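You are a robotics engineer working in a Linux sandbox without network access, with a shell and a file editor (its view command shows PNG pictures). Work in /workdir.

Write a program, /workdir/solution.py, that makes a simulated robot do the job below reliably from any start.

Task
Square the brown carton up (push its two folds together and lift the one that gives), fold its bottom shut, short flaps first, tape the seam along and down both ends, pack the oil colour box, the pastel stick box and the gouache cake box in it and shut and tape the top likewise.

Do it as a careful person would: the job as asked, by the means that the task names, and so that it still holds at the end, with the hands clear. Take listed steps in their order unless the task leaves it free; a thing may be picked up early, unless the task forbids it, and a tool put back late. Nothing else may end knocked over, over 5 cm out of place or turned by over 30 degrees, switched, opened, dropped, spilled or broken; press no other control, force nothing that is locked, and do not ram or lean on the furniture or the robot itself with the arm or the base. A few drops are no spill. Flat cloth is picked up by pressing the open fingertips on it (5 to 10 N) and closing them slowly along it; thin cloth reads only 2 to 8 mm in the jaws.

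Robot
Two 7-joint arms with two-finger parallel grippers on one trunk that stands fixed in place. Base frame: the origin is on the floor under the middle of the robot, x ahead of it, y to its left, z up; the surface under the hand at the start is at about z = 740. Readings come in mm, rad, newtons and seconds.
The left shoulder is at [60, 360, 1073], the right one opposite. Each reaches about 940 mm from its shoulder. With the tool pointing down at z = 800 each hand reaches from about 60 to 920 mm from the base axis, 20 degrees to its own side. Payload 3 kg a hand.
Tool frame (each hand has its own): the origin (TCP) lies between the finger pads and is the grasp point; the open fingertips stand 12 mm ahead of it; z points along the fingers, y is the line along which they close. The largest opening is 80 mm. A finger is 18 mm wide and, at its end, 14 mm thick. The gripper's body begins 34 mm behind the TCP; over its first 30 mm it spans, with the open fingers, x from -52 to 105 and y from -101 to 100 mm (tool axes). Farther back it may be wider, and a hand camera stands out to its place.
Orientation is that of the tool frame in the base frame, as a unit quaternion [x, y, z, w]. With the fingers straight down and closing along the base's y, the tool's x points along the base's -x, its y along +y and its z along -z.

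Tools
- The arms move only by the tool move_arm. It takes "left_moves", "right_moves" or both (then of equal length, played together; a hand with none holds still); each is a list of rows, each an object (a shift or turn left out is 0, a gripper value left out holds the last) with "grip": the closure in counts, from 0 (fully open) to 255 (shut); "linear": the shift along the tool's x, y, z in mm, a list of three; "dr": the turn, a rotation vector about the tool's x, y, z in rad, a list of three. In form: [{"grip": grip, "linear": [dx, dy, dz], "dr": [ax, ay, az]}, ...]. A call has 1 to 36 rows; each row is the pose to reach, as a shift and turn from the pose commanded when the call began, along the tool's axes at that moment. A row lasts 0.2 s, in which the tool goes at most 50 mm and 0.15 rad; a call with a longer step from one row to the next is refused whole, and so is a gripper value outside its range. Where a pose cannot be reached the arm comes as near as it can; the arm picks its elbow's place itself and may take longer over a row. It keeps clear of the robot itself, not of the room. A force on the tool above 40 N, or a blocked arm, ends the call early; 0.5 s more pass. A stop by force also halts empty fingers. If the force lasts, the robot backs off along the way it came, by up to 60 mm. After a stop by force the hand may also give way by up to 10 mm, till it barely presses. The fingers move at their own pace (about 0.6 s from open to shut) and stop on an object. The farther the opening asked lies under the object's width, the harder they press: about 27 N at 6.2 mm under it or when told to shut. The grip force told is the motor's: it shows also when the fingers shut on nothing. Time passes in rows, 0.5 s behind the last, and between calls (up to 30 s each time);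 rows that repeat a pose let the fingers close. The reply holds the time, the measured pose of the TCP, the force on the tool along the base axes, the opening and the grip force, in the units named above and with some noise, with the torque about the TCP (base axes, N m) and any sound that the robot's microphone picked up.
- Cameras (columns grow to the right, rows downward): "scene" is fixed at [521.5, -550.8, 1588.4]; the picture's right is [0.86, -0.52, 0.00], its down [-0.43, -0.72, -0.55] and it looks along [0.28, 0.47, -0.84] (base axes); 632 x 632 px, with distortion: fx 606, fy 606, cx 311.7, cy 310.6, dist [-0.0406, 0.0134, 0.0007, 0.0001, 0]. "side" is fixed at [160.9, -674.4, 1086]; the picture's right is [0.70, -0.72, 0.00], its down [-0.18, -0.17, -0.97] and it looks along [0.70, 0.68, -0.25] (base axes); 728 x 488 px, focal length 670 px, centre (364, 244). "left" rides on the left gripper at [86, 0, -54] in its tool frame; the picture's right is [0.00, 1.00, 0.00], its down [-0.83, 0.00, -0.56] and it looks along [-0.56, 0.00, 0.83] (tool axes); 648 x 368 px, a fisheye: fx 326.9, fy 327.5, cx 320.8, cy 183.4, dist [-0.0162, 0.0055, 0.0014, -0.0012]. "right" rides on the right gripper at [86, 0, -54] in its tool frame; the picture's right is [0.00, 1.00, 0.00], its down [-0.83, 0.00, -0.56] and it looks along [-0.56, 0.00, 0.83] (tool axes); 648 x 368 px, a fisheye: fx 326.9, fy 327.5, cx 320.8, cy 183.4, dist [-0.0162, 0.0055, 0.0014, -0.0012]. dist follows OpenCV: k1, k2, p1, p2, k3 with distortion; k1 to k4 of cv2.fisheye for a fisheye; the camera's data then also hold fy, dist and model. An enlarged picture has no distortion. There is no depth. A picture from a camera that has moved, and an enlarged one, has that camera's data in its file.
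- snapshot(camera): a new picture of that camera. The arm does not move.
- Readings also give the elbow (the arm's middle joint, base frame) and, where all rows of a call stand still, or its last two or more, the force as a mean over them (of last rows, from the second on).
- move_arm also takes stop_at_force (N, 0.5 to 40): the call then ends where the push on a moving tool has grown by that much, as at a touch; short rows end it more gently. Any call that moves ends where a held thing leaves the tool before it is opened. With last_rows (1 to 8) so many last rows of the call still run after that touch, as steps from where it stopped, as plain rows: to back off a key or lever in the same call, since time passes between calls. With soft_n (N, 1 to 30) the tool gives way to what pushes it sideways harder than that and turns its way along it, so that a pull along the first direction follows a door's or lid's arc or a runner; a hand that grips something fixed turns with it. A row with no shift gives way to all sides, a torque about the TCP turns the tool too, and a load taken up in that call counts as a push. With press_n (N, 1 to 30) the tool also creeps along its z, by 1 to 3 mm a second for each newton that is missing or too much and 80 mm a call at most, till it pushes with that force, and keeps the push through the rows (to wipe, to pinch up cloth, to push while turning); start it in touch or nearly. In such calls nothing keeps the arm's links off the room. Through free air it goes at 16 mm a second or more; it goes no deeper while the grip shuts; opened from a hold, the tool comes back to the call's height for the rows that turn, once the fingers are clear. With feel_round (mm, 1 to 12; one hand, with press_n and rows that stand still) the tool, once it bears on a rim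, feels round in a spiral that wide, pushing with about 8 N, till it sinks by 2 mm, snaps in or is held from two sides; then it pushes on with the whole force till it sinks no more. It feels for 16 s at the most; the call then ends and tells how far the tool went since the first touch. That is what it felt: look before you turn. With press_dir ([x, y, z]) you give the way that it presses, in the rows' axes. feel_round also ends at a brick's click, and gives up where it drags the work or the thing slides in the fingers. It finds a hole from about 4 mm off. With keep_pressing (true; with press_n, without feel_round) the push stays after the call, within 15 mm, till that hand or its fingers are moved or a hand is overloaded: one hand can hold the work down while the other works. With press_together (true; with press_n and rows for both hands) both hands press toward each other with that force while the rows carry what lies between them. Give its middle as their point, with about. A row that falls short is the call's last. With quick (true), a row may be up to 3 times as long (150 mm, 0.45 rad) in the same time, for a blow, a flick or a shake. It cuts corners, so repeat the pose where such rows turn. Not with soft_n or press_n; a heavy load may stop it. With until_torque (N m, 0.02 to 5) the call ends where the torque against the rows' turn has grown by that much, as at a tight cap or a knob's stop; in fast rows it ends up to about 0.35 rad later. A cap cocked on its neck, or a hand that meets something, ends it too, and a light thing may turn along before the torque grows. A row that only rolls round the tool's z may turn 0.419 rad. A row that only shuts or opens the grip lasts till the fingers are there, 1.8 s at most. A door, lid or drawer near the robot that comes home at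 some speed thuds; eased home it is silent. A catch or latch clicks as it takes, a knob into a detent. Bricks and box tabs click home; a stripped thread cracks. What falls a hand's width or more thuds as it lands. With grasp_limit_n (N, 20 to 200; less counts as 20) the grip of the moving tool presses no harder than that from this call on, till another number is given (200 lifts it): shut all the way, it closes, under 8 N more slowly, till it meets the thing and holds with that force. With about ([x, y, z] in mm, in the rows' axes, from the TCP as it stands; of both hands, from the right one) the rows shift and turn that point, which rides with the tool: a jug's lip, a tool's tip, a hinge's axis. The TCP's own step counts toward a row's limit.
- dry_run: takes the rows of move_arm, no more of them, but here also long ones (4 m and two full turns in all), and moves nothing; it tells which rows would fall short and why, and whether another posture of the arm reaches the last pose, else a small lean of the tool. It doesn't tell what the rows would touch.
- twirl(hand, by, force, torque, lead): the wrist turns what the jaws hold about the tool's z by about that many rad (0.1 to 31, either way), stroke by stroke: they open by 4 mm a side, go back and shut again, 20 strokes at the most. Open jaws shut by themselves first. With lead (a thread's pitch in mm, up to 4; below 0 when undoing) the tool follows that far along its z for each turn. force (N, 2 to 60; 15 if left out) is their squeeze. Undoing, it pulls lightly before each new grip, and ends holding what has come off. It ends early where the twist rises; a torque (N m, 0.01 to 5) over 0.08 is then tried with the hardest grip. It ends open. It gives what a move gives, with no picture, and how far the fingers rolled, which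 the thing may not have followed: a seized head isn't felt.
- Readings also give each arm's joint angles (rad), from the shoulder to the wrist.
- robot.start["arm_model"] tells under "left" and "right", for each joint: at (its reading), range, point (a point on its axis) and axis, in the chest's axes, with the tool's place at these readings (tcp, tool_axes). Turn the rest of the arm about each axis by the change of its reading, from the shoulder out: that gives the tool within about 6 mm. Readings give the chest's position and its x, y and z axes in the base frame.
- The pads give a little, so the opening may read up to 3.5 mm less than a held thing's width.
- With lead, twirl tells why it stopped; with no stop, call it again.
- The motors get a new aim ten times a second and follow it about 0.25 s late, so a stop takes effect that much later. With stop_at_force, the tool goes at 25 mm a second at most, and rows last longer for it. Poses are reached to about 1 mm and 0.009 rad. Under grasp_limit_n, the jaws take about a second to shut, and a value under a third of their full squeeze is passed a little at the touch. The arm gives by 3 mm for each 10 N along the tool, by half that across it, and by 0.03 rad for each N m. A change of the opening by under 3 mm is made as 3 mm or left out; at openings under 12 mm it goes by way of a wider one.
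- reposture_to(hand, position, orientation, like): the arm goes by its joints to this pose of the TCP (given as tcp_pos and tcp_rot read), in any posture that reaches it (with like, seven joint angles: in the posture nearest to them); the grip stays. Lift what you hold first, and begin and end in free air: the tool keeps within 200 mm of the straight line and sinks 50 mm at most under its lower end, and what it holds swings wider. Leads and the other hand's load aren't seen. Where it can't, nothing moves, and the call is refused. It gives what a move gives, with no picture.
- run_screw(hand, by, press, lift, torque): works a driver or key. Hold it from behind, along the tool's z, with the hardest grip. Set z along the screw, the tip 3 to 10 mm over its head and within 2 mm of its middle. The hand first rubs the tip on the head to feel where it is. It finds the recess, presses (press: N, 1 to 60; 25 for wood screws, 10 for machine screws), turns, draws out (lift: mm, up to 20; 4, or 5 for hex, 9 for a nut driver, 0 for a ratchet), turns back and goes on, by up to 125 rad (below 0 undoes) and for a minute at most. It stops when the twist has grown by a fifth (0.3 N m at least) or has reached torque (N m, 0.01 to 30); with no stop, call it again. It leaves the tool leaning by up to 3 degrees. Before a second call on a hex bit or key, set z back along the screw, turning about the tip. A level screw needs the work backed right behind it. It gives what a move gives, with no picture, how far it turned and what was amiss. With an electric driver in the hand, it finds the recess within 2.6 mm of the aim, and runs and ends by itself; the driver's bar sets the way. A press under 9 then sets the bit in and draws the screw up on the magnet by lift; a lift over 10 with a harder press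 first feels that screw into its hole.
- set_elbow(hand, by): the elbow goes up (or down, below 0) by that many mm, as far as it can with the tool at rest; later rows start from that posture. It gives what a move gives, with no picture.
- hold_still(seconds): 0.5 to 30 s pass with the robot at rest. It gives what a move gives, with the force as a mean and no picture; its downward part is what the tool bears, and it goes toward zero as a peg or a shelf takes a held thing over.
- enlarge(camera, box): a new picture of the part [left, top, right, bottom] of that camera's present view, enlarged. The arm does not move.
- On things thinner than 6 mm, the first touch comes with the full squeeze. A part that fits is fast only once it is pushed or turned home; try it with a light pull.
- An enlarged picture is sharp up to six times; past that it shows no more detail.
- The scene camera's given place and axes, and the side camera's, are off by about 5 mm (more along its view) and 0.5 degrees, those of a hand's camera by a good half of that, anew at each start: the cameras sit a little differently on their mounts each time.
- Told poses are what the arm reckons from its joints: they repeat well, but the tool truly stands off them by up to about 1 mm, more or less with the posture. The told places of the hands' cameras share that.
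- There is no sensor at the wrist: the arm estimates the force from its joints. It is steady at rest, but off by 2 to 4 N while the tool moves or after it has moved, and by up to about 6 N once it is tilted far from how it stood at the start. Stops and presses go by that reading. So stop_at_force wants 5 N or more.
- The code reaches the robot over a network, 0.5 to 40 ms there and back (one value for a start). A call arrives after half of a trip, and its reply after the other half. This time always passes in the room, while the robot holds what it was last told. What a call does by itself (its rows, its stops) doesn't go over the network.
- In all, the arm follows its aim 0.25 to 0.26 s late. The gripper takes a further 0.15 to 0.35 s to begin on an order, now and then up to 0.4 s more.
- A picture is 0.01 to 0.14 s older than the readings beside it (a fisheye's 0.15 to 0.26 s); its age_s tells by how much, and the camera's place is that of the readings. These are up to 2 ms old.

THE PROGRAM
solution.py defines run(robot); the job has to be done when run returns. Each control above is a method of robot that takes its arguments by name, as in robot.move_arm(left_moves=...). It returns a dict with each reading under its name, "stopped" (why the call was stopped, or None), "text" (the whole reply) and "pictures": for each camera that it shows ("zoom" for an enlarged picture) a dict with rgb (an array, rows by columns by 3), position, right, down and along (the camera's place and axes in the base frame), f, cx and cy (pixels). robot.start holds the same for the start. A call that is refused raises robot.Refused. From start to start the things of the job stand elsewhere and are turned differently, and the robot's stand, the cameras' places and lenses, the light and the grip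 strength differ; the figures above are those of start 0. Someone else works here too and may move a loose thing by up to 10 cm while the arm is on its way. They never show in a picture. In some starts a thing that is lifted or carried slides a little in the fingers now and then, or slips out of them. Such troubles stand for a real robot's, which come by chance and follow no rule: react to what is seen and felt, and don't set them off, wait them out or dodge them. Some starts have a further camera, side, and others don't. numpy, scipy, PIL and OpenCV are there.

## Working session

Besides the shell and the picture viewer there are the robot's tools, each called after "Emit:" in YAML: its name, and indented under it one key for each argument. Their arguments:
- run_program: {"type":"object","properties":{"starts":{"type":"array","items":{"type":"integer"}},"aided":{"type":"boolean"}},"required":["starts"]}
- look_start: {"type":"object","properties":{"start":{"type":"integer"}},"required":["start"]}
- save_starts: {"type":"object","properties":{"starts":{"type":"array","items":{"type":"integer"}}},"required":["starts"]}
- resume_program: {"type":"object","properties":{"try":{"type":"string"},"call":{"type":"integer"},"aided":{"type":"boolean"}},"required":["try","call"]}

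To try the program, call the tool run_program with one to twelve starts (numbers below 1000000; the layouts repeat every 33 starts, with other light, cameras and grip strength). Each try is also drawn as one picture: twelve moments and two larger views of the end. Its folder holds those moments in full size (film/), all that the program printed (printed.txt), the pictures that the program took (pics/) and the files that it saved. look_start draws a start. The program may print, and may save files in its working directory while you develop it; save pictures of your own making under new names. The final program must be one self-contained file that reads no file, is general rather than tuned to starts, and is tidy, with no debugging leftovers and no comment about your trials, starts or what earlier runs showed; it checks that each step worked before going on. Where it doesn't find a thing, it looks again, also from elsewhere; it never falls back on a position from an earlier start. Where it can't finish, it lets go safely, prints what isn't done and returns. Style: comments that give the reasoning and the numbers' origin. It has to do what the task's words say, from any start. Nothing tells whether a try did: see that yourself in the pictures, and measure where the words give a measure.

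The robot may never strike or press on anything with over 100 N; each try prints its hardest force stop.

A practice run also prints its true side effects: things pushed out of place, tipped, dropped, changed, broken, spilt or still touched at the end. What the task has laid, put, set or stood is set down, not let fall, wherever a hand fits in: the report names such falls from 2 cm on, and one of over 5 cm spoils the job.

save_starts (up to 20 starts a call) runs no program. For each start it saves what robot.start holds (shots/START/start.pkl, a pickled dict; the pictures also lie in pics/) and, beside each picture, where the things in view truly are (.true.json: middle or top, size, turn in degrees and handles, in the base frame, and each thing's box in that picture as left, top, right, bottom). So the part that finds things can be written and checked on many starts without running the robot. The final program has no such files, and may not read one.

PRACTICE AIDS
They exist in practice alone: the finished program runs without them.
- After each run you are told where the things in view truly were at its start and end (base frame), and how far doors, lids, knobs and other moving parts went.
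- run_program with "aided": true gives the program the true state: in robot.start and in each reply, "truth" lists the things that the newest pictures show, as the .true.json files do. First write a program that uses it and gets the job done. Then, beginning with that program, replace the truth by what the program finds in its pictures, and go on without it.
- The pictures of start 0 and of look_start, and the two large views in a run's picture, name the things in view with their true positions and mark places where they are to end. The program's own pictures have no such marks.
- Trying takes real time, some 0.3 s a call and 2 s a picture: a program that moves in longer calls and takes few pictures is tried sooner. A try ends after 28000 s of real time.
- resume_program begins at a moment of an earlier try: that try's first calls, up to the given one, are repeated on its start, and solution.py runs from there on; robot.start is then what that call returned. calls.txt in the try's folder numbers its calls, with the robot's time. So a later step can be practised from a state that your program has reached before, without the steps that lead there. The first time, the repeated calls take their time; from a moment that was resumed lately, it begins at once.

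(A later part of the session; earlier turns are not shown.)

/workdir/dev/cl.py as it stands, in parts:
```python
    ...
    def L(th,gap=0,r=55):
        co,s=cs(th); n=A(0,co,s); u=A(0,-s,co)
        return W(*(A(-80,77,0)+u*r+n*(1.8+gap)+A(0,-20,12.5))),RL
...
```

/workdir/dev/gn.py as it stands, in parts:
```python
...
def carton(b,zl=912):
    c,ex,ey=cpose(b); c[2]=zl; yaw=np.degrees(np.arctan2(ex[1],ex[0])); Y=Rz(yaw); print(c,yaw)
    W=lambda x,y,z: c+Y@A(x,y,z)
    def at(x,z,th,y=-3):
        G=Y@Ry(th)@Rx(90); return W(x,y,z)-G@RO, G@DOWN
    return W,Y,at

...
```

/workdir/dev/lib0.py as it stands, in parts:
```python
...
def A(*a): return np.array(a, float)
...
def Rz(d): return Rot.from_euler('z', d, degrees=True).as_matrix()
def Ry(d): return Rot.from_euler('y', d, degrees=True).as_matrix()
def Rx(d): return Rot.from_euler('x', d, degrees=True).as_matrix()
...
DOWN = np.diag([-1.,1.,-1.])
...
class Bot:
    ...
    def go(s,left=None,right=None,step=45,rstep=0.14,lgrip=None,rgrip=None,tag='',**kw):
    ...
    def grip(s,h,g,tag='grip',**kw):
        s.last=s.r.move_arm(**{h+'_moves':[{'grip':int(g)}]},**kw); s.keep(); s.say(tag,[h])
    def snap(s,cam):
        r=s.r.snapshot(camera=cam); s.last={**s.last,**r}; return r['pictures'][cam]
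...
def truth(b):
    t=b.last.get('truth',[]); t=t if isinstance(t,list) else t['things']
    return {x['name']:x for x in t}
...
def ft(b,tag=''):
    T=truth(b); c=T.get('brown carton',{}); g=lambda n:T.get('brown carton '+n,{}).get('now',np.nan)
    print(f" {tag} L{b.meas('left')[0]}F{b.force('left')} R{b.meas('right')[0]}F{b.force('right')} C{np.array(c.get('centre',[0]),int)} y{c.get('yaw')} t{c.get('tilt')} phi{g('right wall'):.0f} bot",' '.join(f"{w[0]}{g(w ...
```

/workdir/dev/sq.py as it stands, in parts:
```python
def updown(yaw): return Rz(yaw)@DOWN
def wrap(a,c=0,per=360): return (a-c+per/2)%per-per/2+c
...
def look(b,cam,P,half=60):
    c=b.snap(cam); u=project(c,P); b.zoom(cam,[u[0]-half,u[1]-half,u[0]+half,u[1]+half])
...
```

```bash
cd /workdir; for r in 017 020 023 026 029 030 031 033 035 036; do echo "=== $r"; awk '/^def run\(robot\)/{f=1} f' runs/${r}_start23/solution.py; done
```

```text
=== 017
def run(robot):
    b=Bot(robot); b.snap('left'); b.snap('scene'); T=truth(b)
    c=A(667,260,755); R=updown(32); slot=A(800,385)
    b.go(left=[(A(c[0],c[1],830),R),(A(c[0],c[1],757),R)],tag=None)
    b.grip('left',255,grasp_limit_n=20)
    b.go(left=[(A(c[0],c[1],810),R),(A(*slot,810),DOWN),(A(*slot,770),DOWN),(A(*slot,758),DOWN)],tag='put')
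    b.grip('left',0)
    b.go(left=[(A(*slot,830),DOWN)],tag=None)
    xc,y0=661,94
    yc=y0-110; yr=y0-260; Z=743.6
    RL=updown(-90); RR=updown(90)
    yl=y0+110+3; yR=yr-3
    b.go(left=[(A(xc,yl+22,830),RL),(A(xc,yl+22,753),RL)],right=[(A(xc,yR-22,800),RR),(A(xc,yR-22,753),RR)],lgrip=125,rgrip=150,tag='down')
    b.go(left=[(A(xc,yl+9.5-13,753),RL)],right=[(A(xc,yR-9.5+13,753),RR)],step=5,tag='squeeze'); b.snap('side'); fs(b)
    look(b,'side',A(xc,yl,750))
    def lp(phi,tau,ahead,inter):
        c,sn=cs(phi); R=Rx(-tau)@RL
        corner=A(xc,yc+220*c,Z+220*sn)+3.6*R[:,0]
        return corner-R[:,2]*ahead+R[:,0]*(9-inter),R
    for a,ri in (((4,0,9,13),13),((8,0,9,12),12),((16,0,9,6),6),((28,0,9,4),4),((34,15,9,3),3),((36,25,9,2),2),((36,25,0,1),1),((36,25,-10,0),1)):
        b.go(left=[lp(*a)],right=[(A(xc,yR-9.5+ri,753),RR)],step=8,tag=None); fs(b,str(a))
        if a[0]>8: look(b,'side',lp(*a)[0])
=== 020
def run(robot):
    b=Bot(robot); b.snap('side')
    X=661; yb=-16
    def pose(a,c,i):
        bl=max(0,c-28); br=max(0,a-28)
        a=np.radians(a); c=np.radians(c)
        RL=Rx(-bl)@Rz(-90)@DOWN; RR=Rx(br)@Rz(90)@DOWN
        Lf=A(X,yb+220*np.cos(a),743.5+220*np.sin(a)); Rf=A(X,yb-150*np.cos(c),743.5+150*np.sin(c))
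        u=unit(Lf-Rf)
        return (Lf+RL@A(12,0,-9.5)-u*i,RL),(Rf+RR@A(12,0,-6)+u*i,RR)
    def sym(th):
        t=np.radians(th); d=np.sqrt(220**2+150**2+2*220*150*np.cos(t))
        a=np.degrees(np.arcsin(150*np.sin(t)/d)); return a,th-a
    def go(L,tag,step=10):
        P=[pose(*l) for l in L]; b.go(left=[p[0] for p in P],right=[p[1] for p in P],step=step,tag=None); fs(b,tag)
    go([(0,1,13)],'sq',5)
    go([(4,1,13),(8,6,10),(*sym(30),6),(*sym(60),4),(*sym(90),3)],'90')
    go([(*sym(105),2)],'105')
    go([(*sym(120),2)],'120')
    go([(*sym(130),2)],'130')
    b.snap('side')
    b.wait(2); fs(b,'held')
    for i in (-5,-12,-20,-28,-36,-45,-55,-70):
        go([(*sym(130),i)],f'i{i}',5)
    b.wait(3); fs(b,'rest'); b.snap('side')
=== 023
def run(robot):
    b=Bot(robot); b.snap('side')
    R1=frame((1,0,0),x=(0,-1,0))
    b.go(left=[(A(600,300,960),None),(A(560,400,1050),DOWN)],right=[(A(661,-130,960),None),(A(500,-60,940),Ry(-45)@updown(90)),(A(490,70,882),R1)],rgrip=100,tag='pre')
    b.go(right=[(A(565,70,881),R1)],tag='at'); b.snap('side')
    b.grip('right',255,grasp_limit_n=20); tr(b)
    b.go(right=[(A(565,70,960),R1)],tag='lift'); tr(b); b.snap('side')
    b.go(right=[(A(600,50,1020),Ry(45)@R1),(A(660,0,1020),Ry(90)@R1)],tag='turn'); tr(b); b.snap('side')
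    b.go(right=[(A(630,-140,1020),DOWN)],tag='yaw'); T=tr(b); b.snap('side')
    b.go(right=[(A(630,-140,975),DOWN)],tag='low',step=15); T=tr(b)
    b.go(right=[(A(630,-140,962),DOWN)],tag='low',step=5); T=tr(b); b.snap('side')
    b.grip('right',150)
    b.go(right=[(A(630,-140,1050),DOWN)],tag='up'); b.snap('side'); b.snap('right'); T=tr(b)
    for n,t in T.items(): print(n,t['centre'])
=== 026
def run(robot):
    b=Bot(robot); b.snap('side'); b.snap('right')
    close(b,912)
=== 029
def run(robot):
    b=Bot(robot); b.snap('side'); b.snap('right'); zl=912
    c,ex,ey=cpose(b); c[2]=zl; yaw=np.degrees(np.arctan2(ex[1],ex[0])); Y=Rz(yaw); print(c,yaw)
    def W(x,y,z): return c+Y@A(x,y,z)
    RR=Y@Rx(42)@updown(90)
    def B(th,i,x=70):
        co,s=cs(th); n=A(0,-co,s); u=A(0,s,co)
        return W(*(A(x,-76.6,0)+u*(76-i)+n*1.8))-RR[:,2]*12.5+RR[:,0]*np.interp(th,[40,90],[-2,7]),RR
    b.go(right=[B(0,-60),B(0,-10)],tag=None); ft(b,'pre')
    b.go(right=[B(t,i) for t,i in ((0,3),(8,3),(16,3),(24,3))],step=6,tag=None); ft(b,'24')
    b.go(right=[B(t,i) for t,i in ((32,2),(40,2))],step=6,tag=None); ft(b,'40')
    b.go(left=[(W(0,36,60),None),(W(-20,40,110),None),(W(-60,120,150),Y@updown(-45))],tag=None); ft(b,'left up')
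    b.go(right=[B(t,i) for t,i in ((50,1),(60,0))],step=8,tag=None); ft(b,'60')
    b.go(right=[B(t,i) for t,i in ((70,0),(80,0),(88,0))],step=8,tag=None); ft(b,'88'); b.snap('side')
    c,ex,ey=cpose(b); c[2]=zl; yaw=np.degrees(np.arctan2(ex[1],ex[0])); Y=Rz(yaw); print(c,yaw)
    RL=Y@Ry(-30)@DOWN
    def L(th,i):
        co,s=cs(th); n=A(0,co,s); u=A(0,-s,co)
        return W(*(A(-92,76.6,0)+u*(76-i)+n*1.8))-RL[:,2]*12.5-RL[:,0]*9,RL
    b.go(left=[L(0,-50),L(0,-10)],lgrip=255,tag=None); ft(b,'left round')
    b.go(left=[L(t,i) for t,i in ((0,3),(8,3),(16,3),(24,3))],step=6,tag=None); ft(b,'24')
    b.go(left=[L(t,i) for t,i in ((32,2),(40,2),(50,1),(60,0))],step=8,tag=None); ft(b,'60')
    b.go(left=[L(t,i) for t,i in ((70,0),(80,0),(90,0))],step=8,tag=None); ft(b,'90')
    p,R=b.cmd['left']
    b.go(left=[(p-A(0,0,4),R)],tag=None); ft(b,'press')
    p,R=b.cmd['right']
    b.go(right=[(p-R[:,2]*120,R)],tag=None); ft(b,'right off')
    b.snap('side'); b.snap('scene'); b.snap('left')
=== 030
def run(robot):
    b=Bot(robot); b.snap('side'); b.snap('right'); zl=912
    c,ex,ey=cpose(b); c[2]=zl; yaw=np.degrees(np.arctan2(ex[1],ex[0])); Y=Rz(yaw); print(c,yaw)
    def W(x,y,z): return c+Y@A(x,y,z)
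    p,R=b.cmd['right']; b.go(right=[(p-A(0,0,5),R)],tag=None)
    RL=Y@Ry(-30)@DOWN
    def L(th,i):
        co,s=cs(th); n=A(0,co,s); u=A(0,-s,co)
        return W(*(A(-92,76.6,0)+u*(76-i)+n*1.8))-RL[:,2]*12.5-RL[:,0]*9,RL
    b.go(left=[L(0,-50),L(0,-10)],lgrip=248,tag=None); ft(b,'left round'); print(b.last['left_opening'])
    b.go(left=[L(t,i) for t,i in ((0,4),(8,4),(16,4),(24,4))],step=6,tag=None); ft(b,'24')
    b.go(left=[L(t,i) for t,i in ((32,3),(40,2),(50,1),(60,0))],step=8,tag=None); ft(b,'60')
    b.go(left=[L(t,i) for t,i in ((70,0),(80,0),(90,0))],step=8,tag=None); ft(b,'90')
    p,R=b.cmd['left']
    b.go(left=[(p-A(0,0,6),R)],tag=None); ft(b,'press')
    p,R=b.cmd['right']
    b.go(right=[(p-R[:,2]*120,R)],tag=None); ft(b,'right off')
    look(b,'side',W(0,0,0),90); look(b,'scene',W(0,0,0),90)
    getgun(b)
    c,ex,ey=cpose(b); c[2]=zl; yaw=np.degrees(np.arctan2(ex[1],ex[0])); Y=Rz(yaw); print(c,yaw)
    def at(x,z,th,y=0):
        G=Y@Ry(th)@Rx(90); return W(x,y,z)-G@RO, G@DOWN
    b.go(right=[at(160,60,30,-250),at(150,40,85,-100),at(145,20,85)],step=35,rstep=0.12,tag=None); gt(b,'over')
    b.go(right=[at(140,-55,85)],step=25,tag=None); gt(b,'low')
    b.snap('side'); b.snap('scene')
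=== 031
def run(robot):
    b=Bot(robot); b.snap('side'); b.snap('scene')
    W,Y,at=carton(b)
    b.go(right=[at(126,-55,85)],step=8,tag=None); gt(b,'touch')
    b.go(right=[at(117,-55,85)],step=4,tag=None); gt(b,'press'); b.wait(1); print(b.last['text'])
    b.go(right=[at(117,-35,85)],step=5,tag=None); gt(b,'up')
    b.go(right=[at(117,-5,85)],step=6,tag=None); gt(b,'up')
    b.go(right=[at(115,4,85),at(110,8,85),at(100,9,85)],step=4,tag=None); gt(b,'round')
    b.go(right=[at(60,9,85)],step=8,tag=None); gt(b,'top')
    b.go(right=[at(20,9,85)],step=8,tag=None); gt(b,'top'); print(b.last['text'])
    look(b,'side',W(50,0,0),70); look(b,'scene',W(50,0,0),70)
=== 033
def run(robot):
    b=Bot(robot); b.snap('side'); b.snap('scene')
    W,Y,at=carton(b)
    b.cmd['right']=at(20,9,85); b.cmd['left']=(b.cmd['left'][0]-A(0,0,6),b.cmd['left'][1])
    b.go(right=[rolled(at,-20,1.8,85,90)],step=8,tag=None); gt(b,'top'); gp(b,W,Y)
    p,R=b.cmd['left']
    RL=Y@Rx(-45)@updown(-90)
    S=lambda z:(W(0,56,z)-RL[:,2]*12.5-RL[:,0]*9,RL)
    b.go(left=[(p+A(-10,0,30),R)],tag=None); gt(b,'let go')
    b.go(left=[(W(-110,130,90),Y@Rx(-25)@updown(-45)),(W(0,110,60),RL),S(12)],tag=None)
    b.go(left=[S(-3)],step=6,tag=None); gt(b,'side hold')
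    b.go(right=[rolled(at,-60,1.8,60,90),rolled(at,-100,1.8,35,90)],step=10,rstep=0.06,tag=None); gt(b,'end'); gp(b,W,Y)
    b.go(right=[rolled(at,-113.4,1.8,35,n) for n in (90,120,150,180)],step=4,tag=None); gt(b,'round'); gp(b,W,Y)
    b.go(right=[rolled(at,-113.4,-20,35,180)],step=8,tag=None); gt(b,'down'); gp(b,W,Y)
    b.go(right=[rolled(at,-113.4,-60,35,180)],step=8,tag=None); gt(b,'down'); gp(b,W,Y); look(b,'side',W(-110,0,-30),70)
    for th in (45,52,59,66):
        b.go(right=[rolled(at,-113.4-max(0,-12.5*cs(th)[0]+26*cs(th)[1]-12),-60,th,180,4,0)],step=8,rstep=0.04,tag=None); gt(b,f'th{th}')
    look(b,'side',W(-110,0,-30),70)
=== 035
def run(robot):
    b=Bot(robot)
    b.go(right=[(A(500,-450,1050),DOWN)],left=[(A(500,400,1050),DOWN)])
    c=b.snap('side'); b.zoom('side',[90,95,300,290])
    c=b.snap('scene'); u=project(c,A(930,-250,870)); b.zoom('scene',[u[0]-130,u[1]-130,u[0]+130,u[1]+130])
    W,Y,at=carton(b)
    K=Kin(robot.start,'right')
    p,R=campose(W(190,-130,60),Y@A(-77,130,-100),Y@A(-1,0,0))
    b.go(right=[(A(640,-330,1000),Rx(30)@updown(0)),(A(790,-190,1000),Ry(-10)@Rx(30)@updown(100))],tag='view'); b.snap('right')
=== 036
def run(robot):
    b=Bot(robot); b.snap('scene'); b.snap('side')
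    W,Y,at=carton(b)
    b.go(right=[rolled(at,-113.4,1.8,35,n,9) for n in (90,120,150,180)],step=4,tag=None); gt(b,'round'); gp(b,W,Y)
    for z in (-20,-40,-60,-80):
        b.go(right=[rolled(at,-112,z,35,180,9)],step=8,tag=None); gt(b,'down'); gp(b,W,Y)
    look(b,'side',W(-110,0,-30),70)
    for th in (39,42,45,48,51,54):
        b.go(right=[rolled(at,-112,-80,th,180,7,0)],step=8,rstep=0.04,tag=None); gt(b,f'th{th}'); gp(b,W,Y)
        if 'snap' in b.last['text']: break
    b.go(right=[at(-170,-70,45),at(-170,60,30)],step=20,tag=None); gt(b,'away')
    look(b,'side',W(-110,0,-30),70)
```

```bash
cd /workdir; cat runs/039_start23/printed.txt | cut -c1-330; cat runs/039_start23/calls.txt | tail -30 | cut -c1-200; cat dev/last.sh dev/mk.sh dev/env.py dev/mont.py; ls runs/039_start23/*
```

```text
cmd restored
[633.5 -46.  912. ] -7.999999999999992
[[ 0.   1.  -0.1]
 [ 0.3 -0.1 -1. ]
 [-1.   0.  -0.3]]
[217.0] pre | l p[657.1 127.2 943.2] e[-0.4  2.1 -0. ] a0.6 F[0.5 4.  0.5] o79.8 | r p[ 609.6 -216.7  943.2] e[ 0.1  0.4 -0. ] a0.4 F[ 1.8 -0.1  3.8] o80.2
 near L[647.2  59.3 882.3]F[0.7 3.8 0.9] R[ 619.3 -149.6  883.3]F[ 2.2 -0.7  4.4] C[647  30 864] y172.0 t90 phi88 bot r90 l90 b90 f90 top 0 0 1 2 
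 squeeze L[647.2  46.8 882.3]F[ 2.   8.7 -0.3] R[ 622.  -137.   883.3]F[-0.4 -5.8  2.8] C[648  30 864] y172.0 t90 phi88 bot r90 l90 b90 f90 top 0 0 1 2 
 lift L[646.5  44.9 944.4]F[ 1.9 11.2 -0.1] R[ 622.  -135.6  945. ]F[ 1.2 -7.2  2.7] C[648  30 929] y172.0 t90 phi88 bot r90 l90 b90 f90 top 0 0 1 1 
 90 L[646.7  45.3 944.9]F[ 2.2 12.   3.1] R[ 622.1 -135.2  943.8]F[-1.  -4.4  1.8] C[630  33 941] y39.0 t90 phi87 bot r90 l90 b90 f90 top 0 0 1 1 
 180 L[647.2  44.6 919.1]F[ 3.4 11.5  1.2] R[ 621.7 -135.4  919.7]F[-1.3 -6.6  2.5] C[642  31 934] y-8.0 t89 phi87 bot r90 l90 b90 f90 top 0 0 1 1 
 low L[647.6  46.6 837. ]F[0.8 3.9 3.7] R[ 622.6 -138.6  835.9]F[ 0.1 -2.8  9.2] C[643  30 790] y-8.0 t90 phi87 bot r90 l90 b90 f90 top 0 0 1 1 stopped in row 6 (right hand): the force on the tool passed its limit  stops so far: 1, the hardest at 47 N
 down L[647.2  48.  778.2]F[1.3 9.4 2.4] R[ 620.2 -137.4  778.9]F[ 0.9 -6.7  4.4] C[643  31 790] y-8.0 t90 phi87 bot r90 l90 b90 f90 top 0 0 1 1  stops so far: 1, the hardest at 47 N
 off L[650.7  78.  785. ]F[1.2 3.9 0.9] R[ 615.7 -168.1  786.2]F[ 1.7 -0.5  2.6] C[643  31 790] y-8.0 t90 phi87 bot r90 l90 b90 f90 top 0 0 1 1  stops so far: 1, the hardest at 47 N
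 over L[641.2   9.1 950.4]F[ 1.5 -0.7 -0.2] R[625.7 -99.1 951.1]F[-1.5  2.4  1.8] C[643  31 790] y-8.0 t90 phi87 bot r90 l90 b90 f90 top 0 0 1 1  stops so far: 1, the hardest at 47 N
 in L[641.3   9.8 905.6]F[0.7 0.2 0.2] R[625.9 -99.1 907. ]F[1.4 3.3 2.6] C[643  31 790] y-8.0 t90 phi87 bot r90 l90 b90 f90 top 0 0 1 1  stops so far: 1, the hardest at 47 N
 out L[648.1  56.5 902.7]F[-0.3 -5.4  3.3] R[ 618.8 -145.8  904.1]F[1.6 6.8 5.1] C[642  32 790] y-8.0 t90 phi87 bot r90 l90 b90 f90 top 0 0 -33 -33  stops so far: 1, the hardest at 47 N
 up L[ 655.3  116.2 1000.8]F[0.1 0.7 1. ] R[ 609.9 -205.9 1001.3]F[1.6 1.  4.2] C[642  32 790] y-8.0 t90 phi87 bot r90 l90 b90 f90 top 0 0 -12 -12  stops so far: 1, the hardest at 47 N
brown carton [642.0, 32.0, 790.0] None
oil colour box [800.0, 385.0, 755.0] None
pastel stick box [867.0, 157.0, 753.0] None
gouache cake box [817.0, 289.0, 751.0] None
brown carton front top flap [643.0, 40.0, 875.0] [642.0, 32.0, 838.0]
brown carton back top flap [626.0, -129.0, 875.0] [627.0, -121.0, 838.0]
brown carton back wall [627.0, -121.0, 790.0] [737.0, -134.0, 790.0]
brown carton left top flap [524.0, -29.0, 872.0] [524.0, -29.0, 834.0]
brown carton right top flap [745.0, -60.0, 872.0] [745.0, -60.0, 834.0]
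brown carton front bottom flap [637.0, -6.0, 742.0] [642.0, 32.0, 742.0]
brown carton left wall [524.0, -29.0, 790.0] [519.0, -104.0, 790.0]
brown carton back bottom flap [633.0, -83.0, 742.0] [627.0, -121.0, 742.0]
brown carton right wall [745.0, -60.0, 790.0] [751.0, 15.0, 790.0]
brown carton left bottom flap [562.0, -33.0, 746.0] [524.0, -29.0, 746.0]
brown carton right bottom flap [707.0, -56.0, 746.0] [745.0, -60.0, 746.0]
red tape gun [704.0, -466.0, 769.0] None
154 205.9 s move_arm
155 207.9 s move_arm
156 207.9 s snapshot
157 207.9 s snapshot
158 208.0 s enlarge
159 208.0 s snapshot
160 208.0 s enlarge
161 211.3 s move_arm
162 211.3 s snapshot
163 211.3 s snapshot
164 217.0 s move_arm
165 218.9 s move_arm
166 218.9 s snapshot
167 220.2 s move_arm
168 221.5 s move_arm
169 224.4 s move_arm
170 224.4 s snapshot
171 227.6 s move_arm
172 229.2 s move_arm
173 232.7 s move_arm
174 232.7 s snapshot
175 233.9 s move_arm
176 239.9 s move_arm
177 241.2 s move_arm
178 243.1 s move_arm
179 243.1 s snapshot
180 244.8 s move_arm
181 244.8 s snapshot
182 244.9 s snapshot
183 244.9 s enlarge
#!/bin/bash
# montage of the newest run's own pictures: last.sh cols width [grep pattern]
cd /workdir; d=$(ls -d runs/* | sort -V | tail -1); cd $d/pics; python3 /workdir/dev/mont.py /workdir/tmp/a.png $1 $2 $(ls *.png | grep -v ^000 | grep -E "${3:-.}"); date
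#!/bin/bash
cd /workdir; cat "$@" > solution.py; python3 -m py_compile solution.py
import pickle,json,glob,sys
for f in ['lib0','kin','cam']: exec(open(f'/workdir/dev/{f}.py').read())
def start(s): return pickle.load(open(f'/workdir/shots/{s}/start.pkl','rb'))
import sys
from PIL import Image, ImageDraw
# usage: mont.py out cols width files...
out,cols,w=sys.argv[1],int(sys.argv[2]),int(sys.argv[3]); fs=sys.argv[4:]
ims=[Image.open(f).convert('RGB') for f in fs]
ims=[i.resize((w,int(i.height*w/i.width)),Image.LANCZOS) for i in ims]
rows=[ims[i:i+cols] for i in range(0,len(ims),cols)]
H=sum(max(i.height for i in r) for r in rows)
W=Image.new('RGB',(cols*w,H)); y=0; k=0
for r in rows:
    for j,i in enumerate(r):
        W.paste(i,(j*w,y)); ImageDraw.Draw(W).text((j*w+3,y+3),fs[k].split('/')[-1][:-4],fill=(255,255,0)); k+=1
    y+=max(i.height for i in r)
W.save(out); print(W.size)
runs/039_start23/calls.txt
runs/039_start23/film.png
runs/039_start23/printed.txt
runs/039_start23/solution.py

runs/039_start23/film:
00_208s.png
01_208s.png
02_211s.png
03_211s.png
04_211s.png
05_224s.png
06_224s.png
07_240s.png
08_240s.png
09_240s.png
10_245s.png
11_245s.png

runs/039_start23/pics:
206_scene.json
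206_scene.png
207_side.json
207_side.png
210_side.json
210_side.png
215_side.json
215_side.png
219_side.json
219_side.png
225_side.json
225_side.png
227_side.json
227_side.png
228_side.json
228_side.png
229_zoom.json
229_zoom.png
```

```bash
cd /workdir; cat > tmp/clear.py <<'E'
import numpy as np
pts=[(-31,34),(-54,44),(-54,81),(-31,108),(-44,111),(-44,160),(-55,160),(-55,260),(31,34),(99,49),(112,69),(90,83),(44,111),(44,160)]
P=[]
for a,b in zip(pts[:7],pts[1:8]): P+=list(np.linspace(a,b,20))
for a,b in zip(pts[8:],pts[9:]):
    if a!=(31,34): P+=list(np.linspace(a,b,20))
P=np.array(P)
for sp in (12,20,25,30):
  print('splay',sp)
  for z in (770,778,786,800,822):
    o=''
    for be in (10,15,20,25,30,35):
        c,s=np.cos(np.radians(be)),np.sin(np.radians(be))
        y=P[:,0]*c-P[:,1]*s; zz=z+P[:,0]*s+P[:,1]*c-838
        lim=74.8+np.maximum(zz,0)*np.tan(np.radians(sp)); m=zz<75*np.cos(np.radians(sp))
        hi=(lim-y)[m].min(); lo=(-lim-y)[m].max()
        o+=f' b{be}:[{lo:4.0f},{hi:4.0f}]'
    print(z,o)
E
python3 tmp/clear.py
```

```text
splay 12
770  b10:[  -8, -19] b15:[   4, -10] b20:[  19,   1] b25:[  36,  10] b30:[  54,  19] b35:[  74,  28]
778  b10:[  -9, -18] b15:[  -3,  -8] b20:[  16,   2] b25:[  32,  11] b30:[  49,  20] b35:[  68,  30]
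786  b10:[ -11, -16] b15:[  -4,  -6] b20:[   2,   4] b25:[  28,  13] b30:[  45,  22] b35:[  62,  31]
800  b10:[ -13, -13] b15:[  -7,  -3] b20:[  -1,   7] b25:[  10,  16] b30:[  37,  25] b35:[  53,  34]
822  b10:[ -18,  -8] b15:[ -12,   2] b20:[  -5,  12] b25:[   1,  21] b30:[  11, 119] b35:[  26, 120]
splay 20
770  b10:[  -8, -16] b15:[  -2,  -6] b20:[   8,   3] b25:[  25,  12] b30:[  43,  22] b35:[  64,  32]
778  b10:[ -10, -14] b15:[  -3,  -3] b20:[   4,   6] b25:[  21,  15] b30:[  38,  25] b35:[  58,  35]
786  b10:[ -11, -11] b15:[  -5,  -1] b20:[   2,   9] b25:[  17,  18] b30:[  33,  28] b35:[  52,  38]
800  b10:[ -13,  -6] b15:[  -9,   5] b20:[  -4,  14] b25:[   4,  23] b30:[  13,  33] b35:[  43,  43]
822  b10:[ -21,   3] b15:[ -16,  13] b20:[ -12,  22] b25:[  -4,  31] b30:[   3, 119] b35:[  13, 120]
splay 25
770  b10:[  -8, -15] b15:[  -2,  -6] b20:[   4,   4] b25:[  18,  14] b30:[  35,  25] b35:[  55,  35]
778  b10:[ -10, -12] b15:[  -3,  -2] b20:[   4,   8] b25:[  14,  18] b30:[  31,  28] b35:[  50,  39]
786  b10:[ -11,  -8] b15:[  -5,   2] b20:[   2,  12] b25:[   8,  22] b30:[  26,  32] b35:[  44,  43]
800  b10:[ -13,  -1] b15:[  -9,   8] b20:[  -4,  18] b25:[   3,  28] b30:[  10,  39] b35:[  34,  49]
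822  b10:[ -22,   9] b15:[ -17,  18] b20:[ -12,  28] b25:[  -8, 118] b30:[  -0, 119] b35:[   7, 120]
splay 30
770  b10:[  -8, -15] b15:[  -2,  -5] b20:[   4,   5] b25:[  12,  16] b30:[  28,  27] b35:[  48,  39]
778  b10:[ -10, -11] b15:[  -3,  -1] b20:[   4,  10] b25:[   8,  21] b30:[  23,  32] b35:[  42,  43]
786  b10:[ -11,  -6] b15:[  -5,   4] b20:[   2,  15] b25:[   8,  26] b30:[  19,  37] b35:[  37,  48]
800  b10:[ -13,   2] b15:[  -9,  12] b20:[  -4,  23] b25:[   2,  34] b30:[   9,  45] b35:[  27,  56]
822  b10:[ -24,  14] b15:[ -18,  25] b20:[ -13,  35] b25:[  -8, 118] b30:[  -3, 119] b35:[   5, 120]
```

```bash
cd /workdir; cat > dev/pk.py <<'E'
def lean(yaw,be): return Rz(yaw)@Ry(be)@DOWN   # camera side raised by be
def splay2(b,zl,L=((75,55),(100,48),(120,34))):
    W,Y,at=carton(b,zl)
    def S(h,y,z):
        sg=1 if h=='left' else -1
        R=Y@Rx(-sg*10)@updown(-90*sg); return W(0,sg*y,z)-12.5*R[:,2]-9*R[:,0],R
    def both(L,tag,**k):
        b.go(left=[S('left',*l) for l in L],right=[S('right',*l) for l in L],tag=None,**k); ft(b,tag)
    both([(130,110),(64,100)],'over',lgrip=0,rgrip=0)
    both([(64,55)],'in',step=20)
    both(list(L),'out',step=8)
    both([L[-2],(75,60),(75,110),(170,150)],'up')
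def pack(b,be=22):
    z=743.6
    b.go(right=[(A(560,-330,1050),updown(45))],tag=None)
    for n,h,zz in (('oil colour box',30,780),('pastel stick box',26,0),('gouache cake box',22,0)):
        b.snap('scene'); b.snap('side'); T=truth(b); t=T[n]; c=A(*t['centre']); print(n,t)
        yaw=wrap(t['yaw'],-135,180); R=lean(yaw,be); p=c+Rz(yaw)@A(-9,0,h/2-3)
        b.go(left=[(A(680,220,980),lean((yaw-98)/2,be)),(p+A(0,0,120),R),(p+A(0,0,40),R)],lgrip=0,tag='over')
        b.go(left=[(p,R)],step=15,tag=None)
        b.grip('left',255,grasp_limit_n=20)
        W,Y,at=carton(b,838); cy=np.degrees(np.arctan2(Y[1,0],Y[0,0])); R2=lean(cy-90,be)
        q=W(0,9,0); q[2]=max(zz,z+h-3+1)
        b.go(left=[(p+A(0,0,100),R),(A(p[0]-60,p[1]-20,975),R),(A(q[0],q[1],975),R2),(A(q[0],q[1],900),R2)],tag='above'); ft(b)
        b.go(left=[(q+A(0,0,30),R2)],step=15,tag=None); ft(b)
        b.go(left=[(q,R2)],step=8,tag=None); ft(b); look(b,'side',W(0,0,30),110)
        b.grip('left',0); 
        b.go(left=[(q+A(0,0,40),R2),(A(q[0],q[1],980),R2)],step=25,tag=None); ft(b); b.snap('left'); print(truth(b).get(n))
        z+=h
E
cat > dev/e1.py <<'E'
def run(robot):
    b=Bot(robot); b.snap('scene'); b.snap('side')
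    splay2(b,838)
    pack(b)
E
dev/mk.sh dev/lib0.py dev/kin.py dev/cam.py dev/sq.py dev/cl.py dev/gn.py dev/fl.py dev/pk.py dev/e1.py
python3 -c "
exec(open('dev/env.py').read()); exec(open('dev/sq.py').read()); exec(open('dev/pk.py').read()); print(np.round(lean(-90,22),2).tolist())"
```

```text
[[-0.0, 1.0, -0.0], [0.93, 0.0, 0.37], [0.37, 0.0, -0.93]]
```

Emit:
resume_program:
  try: "039_start23"
  call: 183
  aided: true

```text
start 23: the program crashed; ended at 300 s after 38 calls; force stops 1, the hardest at 47 N; side effects: cp oils on the floor; cp pans is still touched; picture: runs/040_start23/film.png
truly, at the start (base frame, mm): brown carton middle [675.0, -85.0, 742.0], turned -90.0 degrees; oil colour box middle [626.0, 223.0, 755.0], turned 42.0 degrees; brown carton inside top [633.0, -85.0, 818.0], turned -90.0 degrees; pastel stick box middle [867.0, 157.0, 753.0], turned 64.0 degrees; gouache cake box middle [730.0, 188.0, 751.0], turned -84.0 degrees; brown carton back bottom flap middle [589.0, -235.0, 751.0], turned to 0.0 degrees (shut 90.0, open 0.0); brown carton front bottom flap middle [589.0, -85.0, 742.0], turned to 0.0 degrees (shut 90.0, open 0.0); brown carton back wall middle [675.0, -235.0, 751.0], turned to 178.0 degrees (shut 90.0, open 0.0); brown carton right bottom flap middle [593.0, -270.0, 744.0], turned to -0.0 degrees (shut 90.0, open 0.0); brown carton left bottom flap middle [593.0, -50.0, 748.0], turned to 0.0 degrees (shut 90.0, open 0.0); brown carton right wall middle [675.0, -270.0, 744.0], turned to 2.0 degrees (shut 90.0, open 0.0); brown carton left wall middle [675.0, -50.0, 748.0], turned to 2.0 degrees (shut 90.0, open 0.0); brown carton back top flap middle [761.0, -235.0, 751.0], turned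 to 0.0 degrees (shut 90.0, open 0.0); brown carton front top flap middle [761.0, -85.0, 742.0], turned to 0.0 degrees (shut 90.0, open 0.0); brown carton right top flap middle [757.0, -270.0, 744.0], turned to -0.0 degrees (shut 90.0, open 0.0); brown carton left top flap middle [757.0, -50.0, 748.0], turned to 0.0 degrees (shut 90.0, open 0.0)
truly, at the end (base frame, mm): brown carton middle [296.0, -175.0, 165.0], turned 180.0 degrees; brown carton inside top [296.0, -260.0, 184.0], turned 180.0 degrees; pastel stick box middle [867.0, 157.0, 753.0], turned 64.0 degrees; gouache cake box middle [817.0, 289.0, 751.0], turned 0.0 degrees; red tape gun middle [704.0, -466.0, 769.0], turned 10.0 degrees
truly, parts that move: brown carton back bottom flap turns from 90 (shut) to 0 (open) degrees: 0 at the start, 0 to 90.3 on the way, 90.2 at the end; brown carton front bottom flap turns from 90 (shut) to 0 (open) degrees: 0 at the start, 0 to 90.3 on the way, 90.2 at the end; brown carton back wall turns from 90 (shut) to 0 (open) degrees: 178 at the start, 92.5 to 178 on the way, 92.6 at the end; brown carton right bottom flap turns from 90 (shut) to 0 (open) degrees: -0 at the start, -0 to 90 on the way, 89.9 at the end; brown carton left bottom flap turns from 90 (shut) to 0 (open) degrees: 0 at the start, 0 to 90 on the way, 89.9 at the end; brown carton right wall turns from 90 (shut) to 0 (open) degrees: 2 at the start, 2 to 87.5 on the way, 87.4 at the end; brown carton left wall turns from 90 (shut) to 0 (open) degrees: 2 at the start, 2 to 87.5 on the way, 87.4 at the end; brown carton back top flap turns from 90 (shut) to 0 (open) degrees: 0 at the start, -49.6 to 1.4 on the way, -21.6 at the end
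mm and 0.0 rad) // stops so far: 1, the hardest at 47 N
  L[857.6 170.3 861.4]F[ 2.  -0.5  1. ] R[ 559.9 -328.1 1051.2]F[0.7 1.1 0.6] C[642  33 790] y-8.0 t90 phi87 bot r90 l90 b90 f90 top 0 0 -22 -22  left hand out of reach, approached as far as the arm can: row 1 (row 1: the arm is stretched; short by 14.0 mm and 0.0 rad) stops so far: 1, the hardest at 47 N
  L[636.9 -35.3 832. ]F[ 2.5  4.1 11.1] R[ 559.7 -327.9 1051.4]F[1.  1.1 1. ] C[503 -98 790] y-7.0 t90 phi87 bot r90 l90 b90 f90 top 0 0 -22 -23  stops so far: 1, the hardest at 47 N
  L[636.9 -34.4 800. ]F[2.1 1.8 9.4] R[ 559.7 -328.  1051.4]F[0.6 1.5 0.5] C[ 496 -128  790] y-10.0 t90 phi87 bot r90 l90 b90 f90 top 0 0 -22 -60  stops so far: 1, the hardest at 47 N
[290.4] grip | l p[636.7 -36.9 805.2] e[ 0.9 -2.3  7.6] a2.1 F[ 0.7 -0.9  4.8] o79.8 // stops so far: 1, the hardest at 47 N
  L[635.3 -34.5 979.3]F[ 1.5 -1.9  0.7] R[ 559.8 -328.1 1051.3]F[0.6 2.4 1.1] C[ 294 -174  166] y-180.0 t107 phinan bot rnan lnan bnan fnan top nan nan nan nan  heard: thud, thud stops so far: 1, the hardest at 47 N
{'name': 'pastel stick box', 'centre': [867.0, 157.0, 753.0], 'size': [95.0, 50.0, 26.0], 'yaw': 64.0, 'tilt': 0, 'foot_top_z': [740.0, 766.0]}
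gouache cake box {'name': 'gouache cake box', 'centre': [817.0, 289.0, 751.0], 'size': [110.0, 44.0, 22.0], 'yaw': 0.0, 'tilt': 0, 'foot_top_z': [740.0, 762.0]}
[296.0] over | l p[826.1 289.  798.9] e[ 0.1  0.  -0.1] a0.3 F[1.1 1.5 1.9] o79.8 // stops so far: 1, the hardest at 47 N
[300.1] grip | l p[826.6 289.  759.4] e[0.6 0.  0.4] a0.3 F[ 0.7 -1.   1.1] o39.9 // stops so far: 1, the hardest at 47 N
Traceback (most recent call last):
  File "solution.py", line 373, in run
    pack(b)
    ~~~~^^^
  File "solution.py", line 362, in pack
    W,Y,at=carton(b,838); cy=np.degrees(np.arctan2(Y[1,0],Y[0,0])); R2=lean(cy-90,be)
           ~~~~~~^^^^^^^
  File "solution.py", line 285, in carton
    c,ex,ey=cpose(b); c[2]=zl; yaw=np.degrees(np.arctan2(ex[1],ex[0])); Y=Rz(yaw); print(c,yaw)
            ~~~~~^^^
  File "solution.py", line 219, in cpose
    T=truth(b); f=A(*T['brown carton']['centre']); k=A(*T['brown carton back wall']['centre'])
                                                        ~^^^^^^^^^^^^^^^^^^^^^^^^^^
KeyError: 'brown carton back wall'
```

```bash
cd /workdir; cut -c1-250 runs/040_start23/printed.txt | head -32; dev/last.sh 4 380 'zoom|left'
```

```text
cmd restored
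[634.5 -44.5 838. ] -7.984866215256583
 over L[642.4  13.1 951. ]F[2.7 2.9 0.6] R[626.7 -99.7 952.4]F[1.4 0.5 1.3] C[642  32 790] y-8.0 t90 phi87 bot r90 l90 b90 f90 top 0 0 -12 -12  stops so far: 1, the hardest at 47 N
 in L[642.5  12.7 905.8]F[0.9 0.  1.4] R[ 626.4 -100.2  906.5]F[1.1 1.3 2.6] C[642  32 790] y-8.0 t90 phi87 bot r90 l90 b90 f90 top 0 0 -12 -12  stops so far: 1, the hardest at 47 N
 out L[650.2  66.7 887.3]F[ 1.2 -3.   5. ] R[ 619.2 -154.7  888.9]F[1.5 5.6 7.4] C[642  33 790] y-8.0 t90 phi87 bot r90 l90 b90 f90 top 0 0 -50 -50  stops so far: 1, the hardest at 47 N
 up L[ 656.6  117.9 1000.3]F[0.4 0.6 0.6] R[ 610.9 -204.6 1002.2]F[1.4 1.3 0.4] C[642  33 790] y-8.0 t90 phi87 bot r90 l90 b90 f90 top 0 0 -22 -22  stops so far: 1, the hardest at 47 N
oil colour box {'name': 'oil colour box', 'centre': [800.0, 385.0, 755.0], 'size': [125.0, 52.0, 30.0], 'yaw': 0.0, 'tilt': 0, 'foot_top_z': [740.0, 770.0]}
[257.8] over | l p[808.2 386.5 804.9] e[-0.8  1.5 -2.1] a0.2 F[ 1.3 -0.1  1.3] o79.8 // stops so far: 1, the hardest at 47 N
[261.2] grip | l p[807.9 386.3 766. ] e[-1.1  1.3 -1. ] a0.1 F[ 0.6 -0.2  0.9] o51.3 // stops so far: 1, the hardest at 47 N
[634.5 -43.5 838. ] -7.949359169746949
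[265.5] above | l p[635.8 -34.4 898.3] e[ 0.1  0.2 -1.7] a0.2 F[1.1 0.1 0.2] o51.3 // stops so far: 1, the hardest at 47 N
  L[635.8 -34.4 898.3]F[1.1 0.1 0.2] R[ 560.  -327.9 1051.2]F[-0.6  2.1  2.4] C[642  33 790] y-8.0 t90 phi87 bot r90 l90 b90 f90 top 0 0 -22 -22  stops so far: 1, the hardest at 47 N
  L[636.  -33.6 808.6]F[ 1.2 -2.4 -1.1] R[ 560.1 -328.1 1051.1]F[-0.5  2.5  2.2] C[642  33 790] y-8.0 t90 phi87 bot r90 l90 b90 f90 top 0 0 -22 -22  stops so far: 1, the hardest at 47 N
  L[635.6 -33.7 778.3]F[ 0.6 -0.9  0.1] R[ 560.1 -328.1 1051. ]F[-0.4  2.6  2.1] C[642  33 790] y-8.0 t90 phi87 bot r90 l90 b90 f90 top 0 0 -22 -22  stops so far: 1, the hardest at 47 N
[269.6] grip | l p[635.7 -33.7 778.5] e[-0.   0.9 -1.5] a0.1 F[ 0.9 -0.6  1.7] o80.2 // stops so far: 1, the hardest at 47 N
  L[635.5 -34.  978.4]F[ 1.4 -0.3  1. ] R[ 560.1 -328.1 1051. ]F[-0.5  2.1  1.7] C[642  33 790] y-8.0 t90 phi87 bot r90 l90 b90 f90 top 0 0 -22 -22  stops so far: 1, the hardest at 47 N
{'name': 'oil colour box', 'centre': [634.0, -42.0, 759.0], 'size': [125.0, 52.0, 30.0], 'yaw': 82.0, 'tilt': 0, 'foot_top_z': [744.0, 774.0]}
pastel stick box {'name': 'pastel stick box', 'centre': [867.0, 157.0, 753.0], 'size': [95.0, 50.0, 26.0], 'yaw': 64.0, 'tilt': 0, 'foot_top_z': [740.0, 766.0]}
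[275.1] over | l p[856.  171.4 889. ] e[0. 0. 0.] a0.0 F[1.5 0.2 1.6] o80.2 // left hand out of reach, approached as far as the arm can: row 11 (row 11: the arm is stretched; short by 17.0 mm and 0.017 rad) // stops so far: 1, the hardest at 47 N
[280.9] grip | l p[856.9 169.4 860.9] e[ 0.  -0.1  0.1] a0.0 F[ 0.7 -0.9  1.4] o0.0 // stops so far: 1, the hardest at 47 N
[634.5 -43.5 838. ] -8.0
[281.6] above | l p[857.6 170.3 861.4] e[0. 0. 0.] a0.0 F[ 2.  -0.5  1. ] o0.0 // left hand out of reach, approached as far as the arm can: row 1 (row 1: the arm is stretched; short by 14.0 mm and 0.0 rad) // stops so far: 1, the hardest at 47 N
  L[857.6 170.3 861.4]F[ 2.  -0.5  1. ] R[ 559.9 -328.1 1051.2]F[0.7 1.1 0.6] C[642  33 790] y-8.0 t90 phi87 bot r90 l90 b90 f90 top 0 0 -22 -22  left hand out of reach, approached as far as the arm can: row 1 (row 1: the arm is stretched; short by 1
  L[636.9 -35.3 832. ]F[ 2.5  4.1 11.1] R[ 559.7 -327.9 1051.4]F[1.  1.1 1. ] C[503 -98 790] y-7.0 t90 phi87 bot r90 l90 b90 f90 top 0 0 -22 -23  stops so far: 1, the hardest at 47 N
  L[636.9 -34.4 800. ]F[2.1 1.8 9.4] R[ 559.7 -328.  1051.4]F[0.6 1.5 0.5] C[ 496 -128  790] y-10.0 t90 phi87 bot r90 l90 b90 f90 top 0 0 -22 -60  stops so far: 1, the hardest at 47 N
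[290.4] grip | l p[636.7 -36.9 805.2] e[ 0.9 -2.3  7.6] a2.1 F[ 0.7 -0.9  4.8] o79.8 // stops so far: 1, the hardest at 47 N
  L[635.3 -34.5 979.3]F[ 1.5 -1.9  0.7] R[ 559.8 -328.1 1051.3]F[0.6 2.4 1.1] C[ 294 -174  166] y-180.0 t107 phinan bot rnan lnan bnan fnan top nan nan nan nan  heard: thud, thud stops so far: 1, the hardest at 47 N
{'name': 'pastel stick box', 'centre': [867.0, 157.0, 753.0], 'size': [95.0, 50.0, 26.0], 'yaw': 64.0, 'tilt': 0, 'foot_top_z': [740.0, 766.0]}
gouache cake box {'name': 'gouache cake box', 'centre': [817.0, 289.0, 751.0], 'size': [110.0, 44.0, 22.0], 'yaw': 0.0, 'tilt': 0, 'foot_top_z': [740.0, 762.0]}
[296.0] over | l p[826.1 289.  798.9] e[ 0.1  0.  -0.1] a0.3 F[1.1 1.5 1.9] o79.8 // stops so far: 1, the hardest at 47 N
[300.1] grip | l p[826.6 289.  759.4] e[0.6 0.  0.4] a0.3 F[ 0.7 -1.   1.1] o39.9 // stops so far: 1, the hardest at 47 N
Traceback (most recent call last):
(1520, 469)
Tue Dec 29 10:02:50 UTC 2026
```

View /workdir/tmp/a.png

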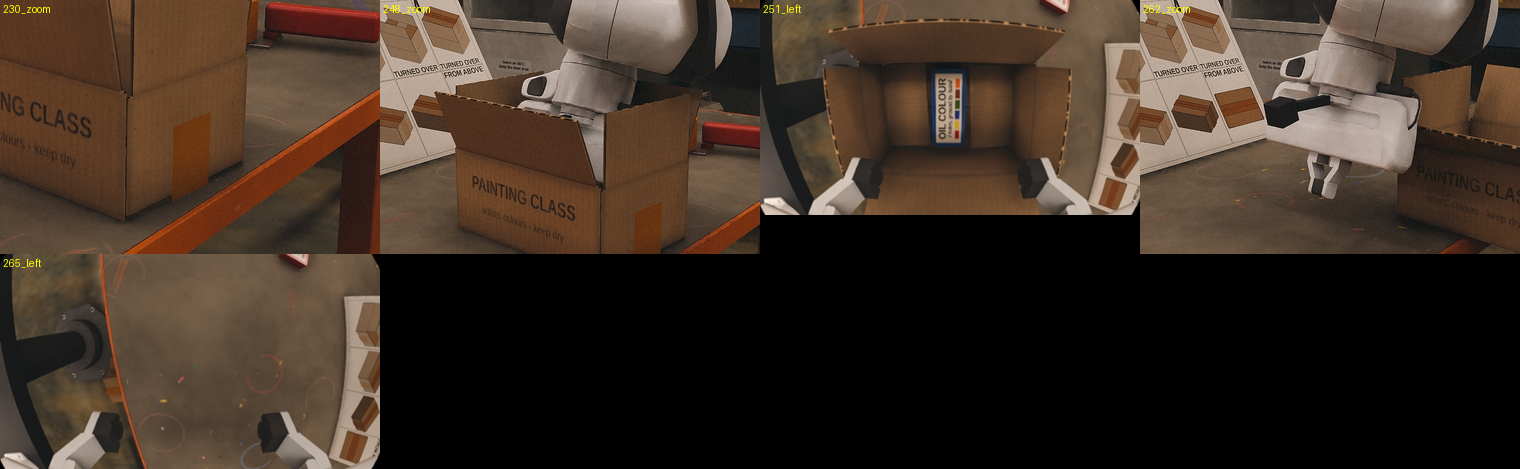

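```bash
cd /workdir
cut -c1-220 runs/026_start23/printed.txt; sed -n '196,212p' runs/040_start23/calls.txt
```

```text
 90 L[ 558.9  199.8 1063.7]F[-0.1 -1.1  1.3] R[672.1 -86.2 922.9]F[1.6 1.2 4. ] C[653  25 864] y171.0 t90 phi88 bot r0 l89 b-1 f-2 top 0 0 0 1 
 up L[ 559.   199.8 1063.7]F[-0.2 -0.7  1.3] R[695.3 -90.9 994.3]F[0.3 0.6 1.8] C[653  25 864] y171.0 t90 phi87 bot r0 l44 b-1 f-2 top 0 0 0 1 
 deep L[ 558.7  199.8 1063.8]F[-0.2 -0.8  1.3] R[707.6 -94.3 908.5]F[ 1.5 -0.3 10.5] C[656  26 864] y170.0 t90 phi87 bot r0 l120 b-1 f-2 top 0 0 0 1 
 up L[ 559.2  199.7 1063.6]F[ 0.5 -0.9  0.5] R[ 707.7  -94.9 1037. ]F[-0.8  2.1  0.4] C[656  26 864] y170.0 t90 phi87 bot r0 l60 b-1 f-2 top 0 0 0 1 
 90 L[604.2 -14.2 925.3]F[ 0.4 -1.1  2. ] R[ 680.  -300.3 1041.6]F[-0.6  0.9  2.8] C[655  25 864] y170.0 t90 phi88 bot r88 l60 b-1 f-2 top 0 0 1 1 
 up L[581.5  -8.7 997. ]F[ 1.3 -0.3 -0.3] R[ 680.1 -300.2 1041.5]F[-1.1  0.9  2.3] C[656  25 864] y170.0 t90 phi87 bot r43 l60 b-1 f-2 top 0 0 1 1 
 deep L[568.8  -5.5 911. ]F[-2.9  0.1 11.5] R[ 679.9 -300.2 1041.8]F[-1.2  1.6  1.9] C[652  25 864] y170.0 t90 phi87 bot r116 l60 b-1 f-2 top 0 0 1 1 
 up L[ 569.1   -4.7 1040.6]F[ 1.5  1.  -0.4] R[ 680.2 -300.3 1041.5]F[-1.7  1.3  2.5] C[651  26 864] y170.0 t90 phi87 bot r58 l60 b-1 f-1 top 0 0 1 1 
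 hold L[638.3 -16.9 924. ]F[ 0.1 -0.4  4.1] R[ 680.  -300.2 1041.7]F[-1.6  1.7  2.5] C[647  27 864] y170.0 t90 phi87 bot r89 l89 b-1 f-1 top 0 0 1 1 
 pre L[638.4 -17.1 924.2]F[ 0.3 -1.   3.9] R[ 657.9 -160.   968.3]F[ 1.5 -0.9  2.6] C[647  27 864] y170.0 t90 phi87 bot r89 l89 b-1 f-1 top 0 0 1 1 
 45 L[638.4 -16.5 924.2]F[0.6 2.7 4.4] R[ 668.4 -105.1  961.6]F[ 1.7 -4.4  5.2] C[644  58 864] y177.0 t90 phi87 bot r89 l89 b11 f2 top 0 0 -2 6 
 90 L[639.5 -14.1 925.1]F[1.7 7.9 5.5] R[672.8 -85.2 926.5]F[  0.4 -10.4   3.9] C[641  85 864] y-179.0 t90 phi87 bot r88 l88 b-0 f19 top 0 0 -3 2 
 left up L[ 564.1   39.5 1039.5]F[ 1.1 -0.6  1. ] R[671.5 -79.8 925.3]F[1.5 0.  2.4] C[631  92 864] y-176.0 t90 phi88 bot r58 l87 b-1 f5 top 0 0 -2 2 
 45 L[553.5 -16.  967.5]F[ 0.1 -0.2  1.7] R[671.4 -79.8 925.5]F[ 1.3 -0.9  1.7] C[631  92 864] y-176.0 t90 phi88 bot r58 l87 b-1 f5 top 0 0 -2 2 
 90 L[554.2 -36.  951.3]F[-0.1 -0.1  3.2] R[672.7 -82.6 925.1]F[ 1.8 -0.5  2.9] C[617  85 864] y-171.0 t90 phi89 bot r63 l72 b-1 f4 top 0 0 0 1 stopped in row 6 (left hand): the force on the tool passed its limit a stops
 right off L[554.3 -35.  951.6]F[ 0.9 -0.1  3.1] R[ 658.  -165.6 1009.4]F[0.  0.4 2.6] C[617  85 864] y-171.0 t90 phi89 bot r62 l72 b-1 f4 top 0 0 0 1  stops so far: 1, the hardest at 49 N
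196 265.5 s move_arm
197 267.2 s move_arm
198 268.5 s move_arm
199 268.5 s snapshot
200 268.5 s enlarge
201 269.6 s move_arm
202 272.0 s move_arm
203 272.0 s snapshot
204 272.0 s snapshot
205 272.0 s snapshot
206 275.1 s move_arm
207 276.4 s move_arm
208 280.9 s move_arm
209 281.6 s move_arm
210 286.4 s move_arm
211 287.7 s move_arm
212 287.7 s snapshot
```

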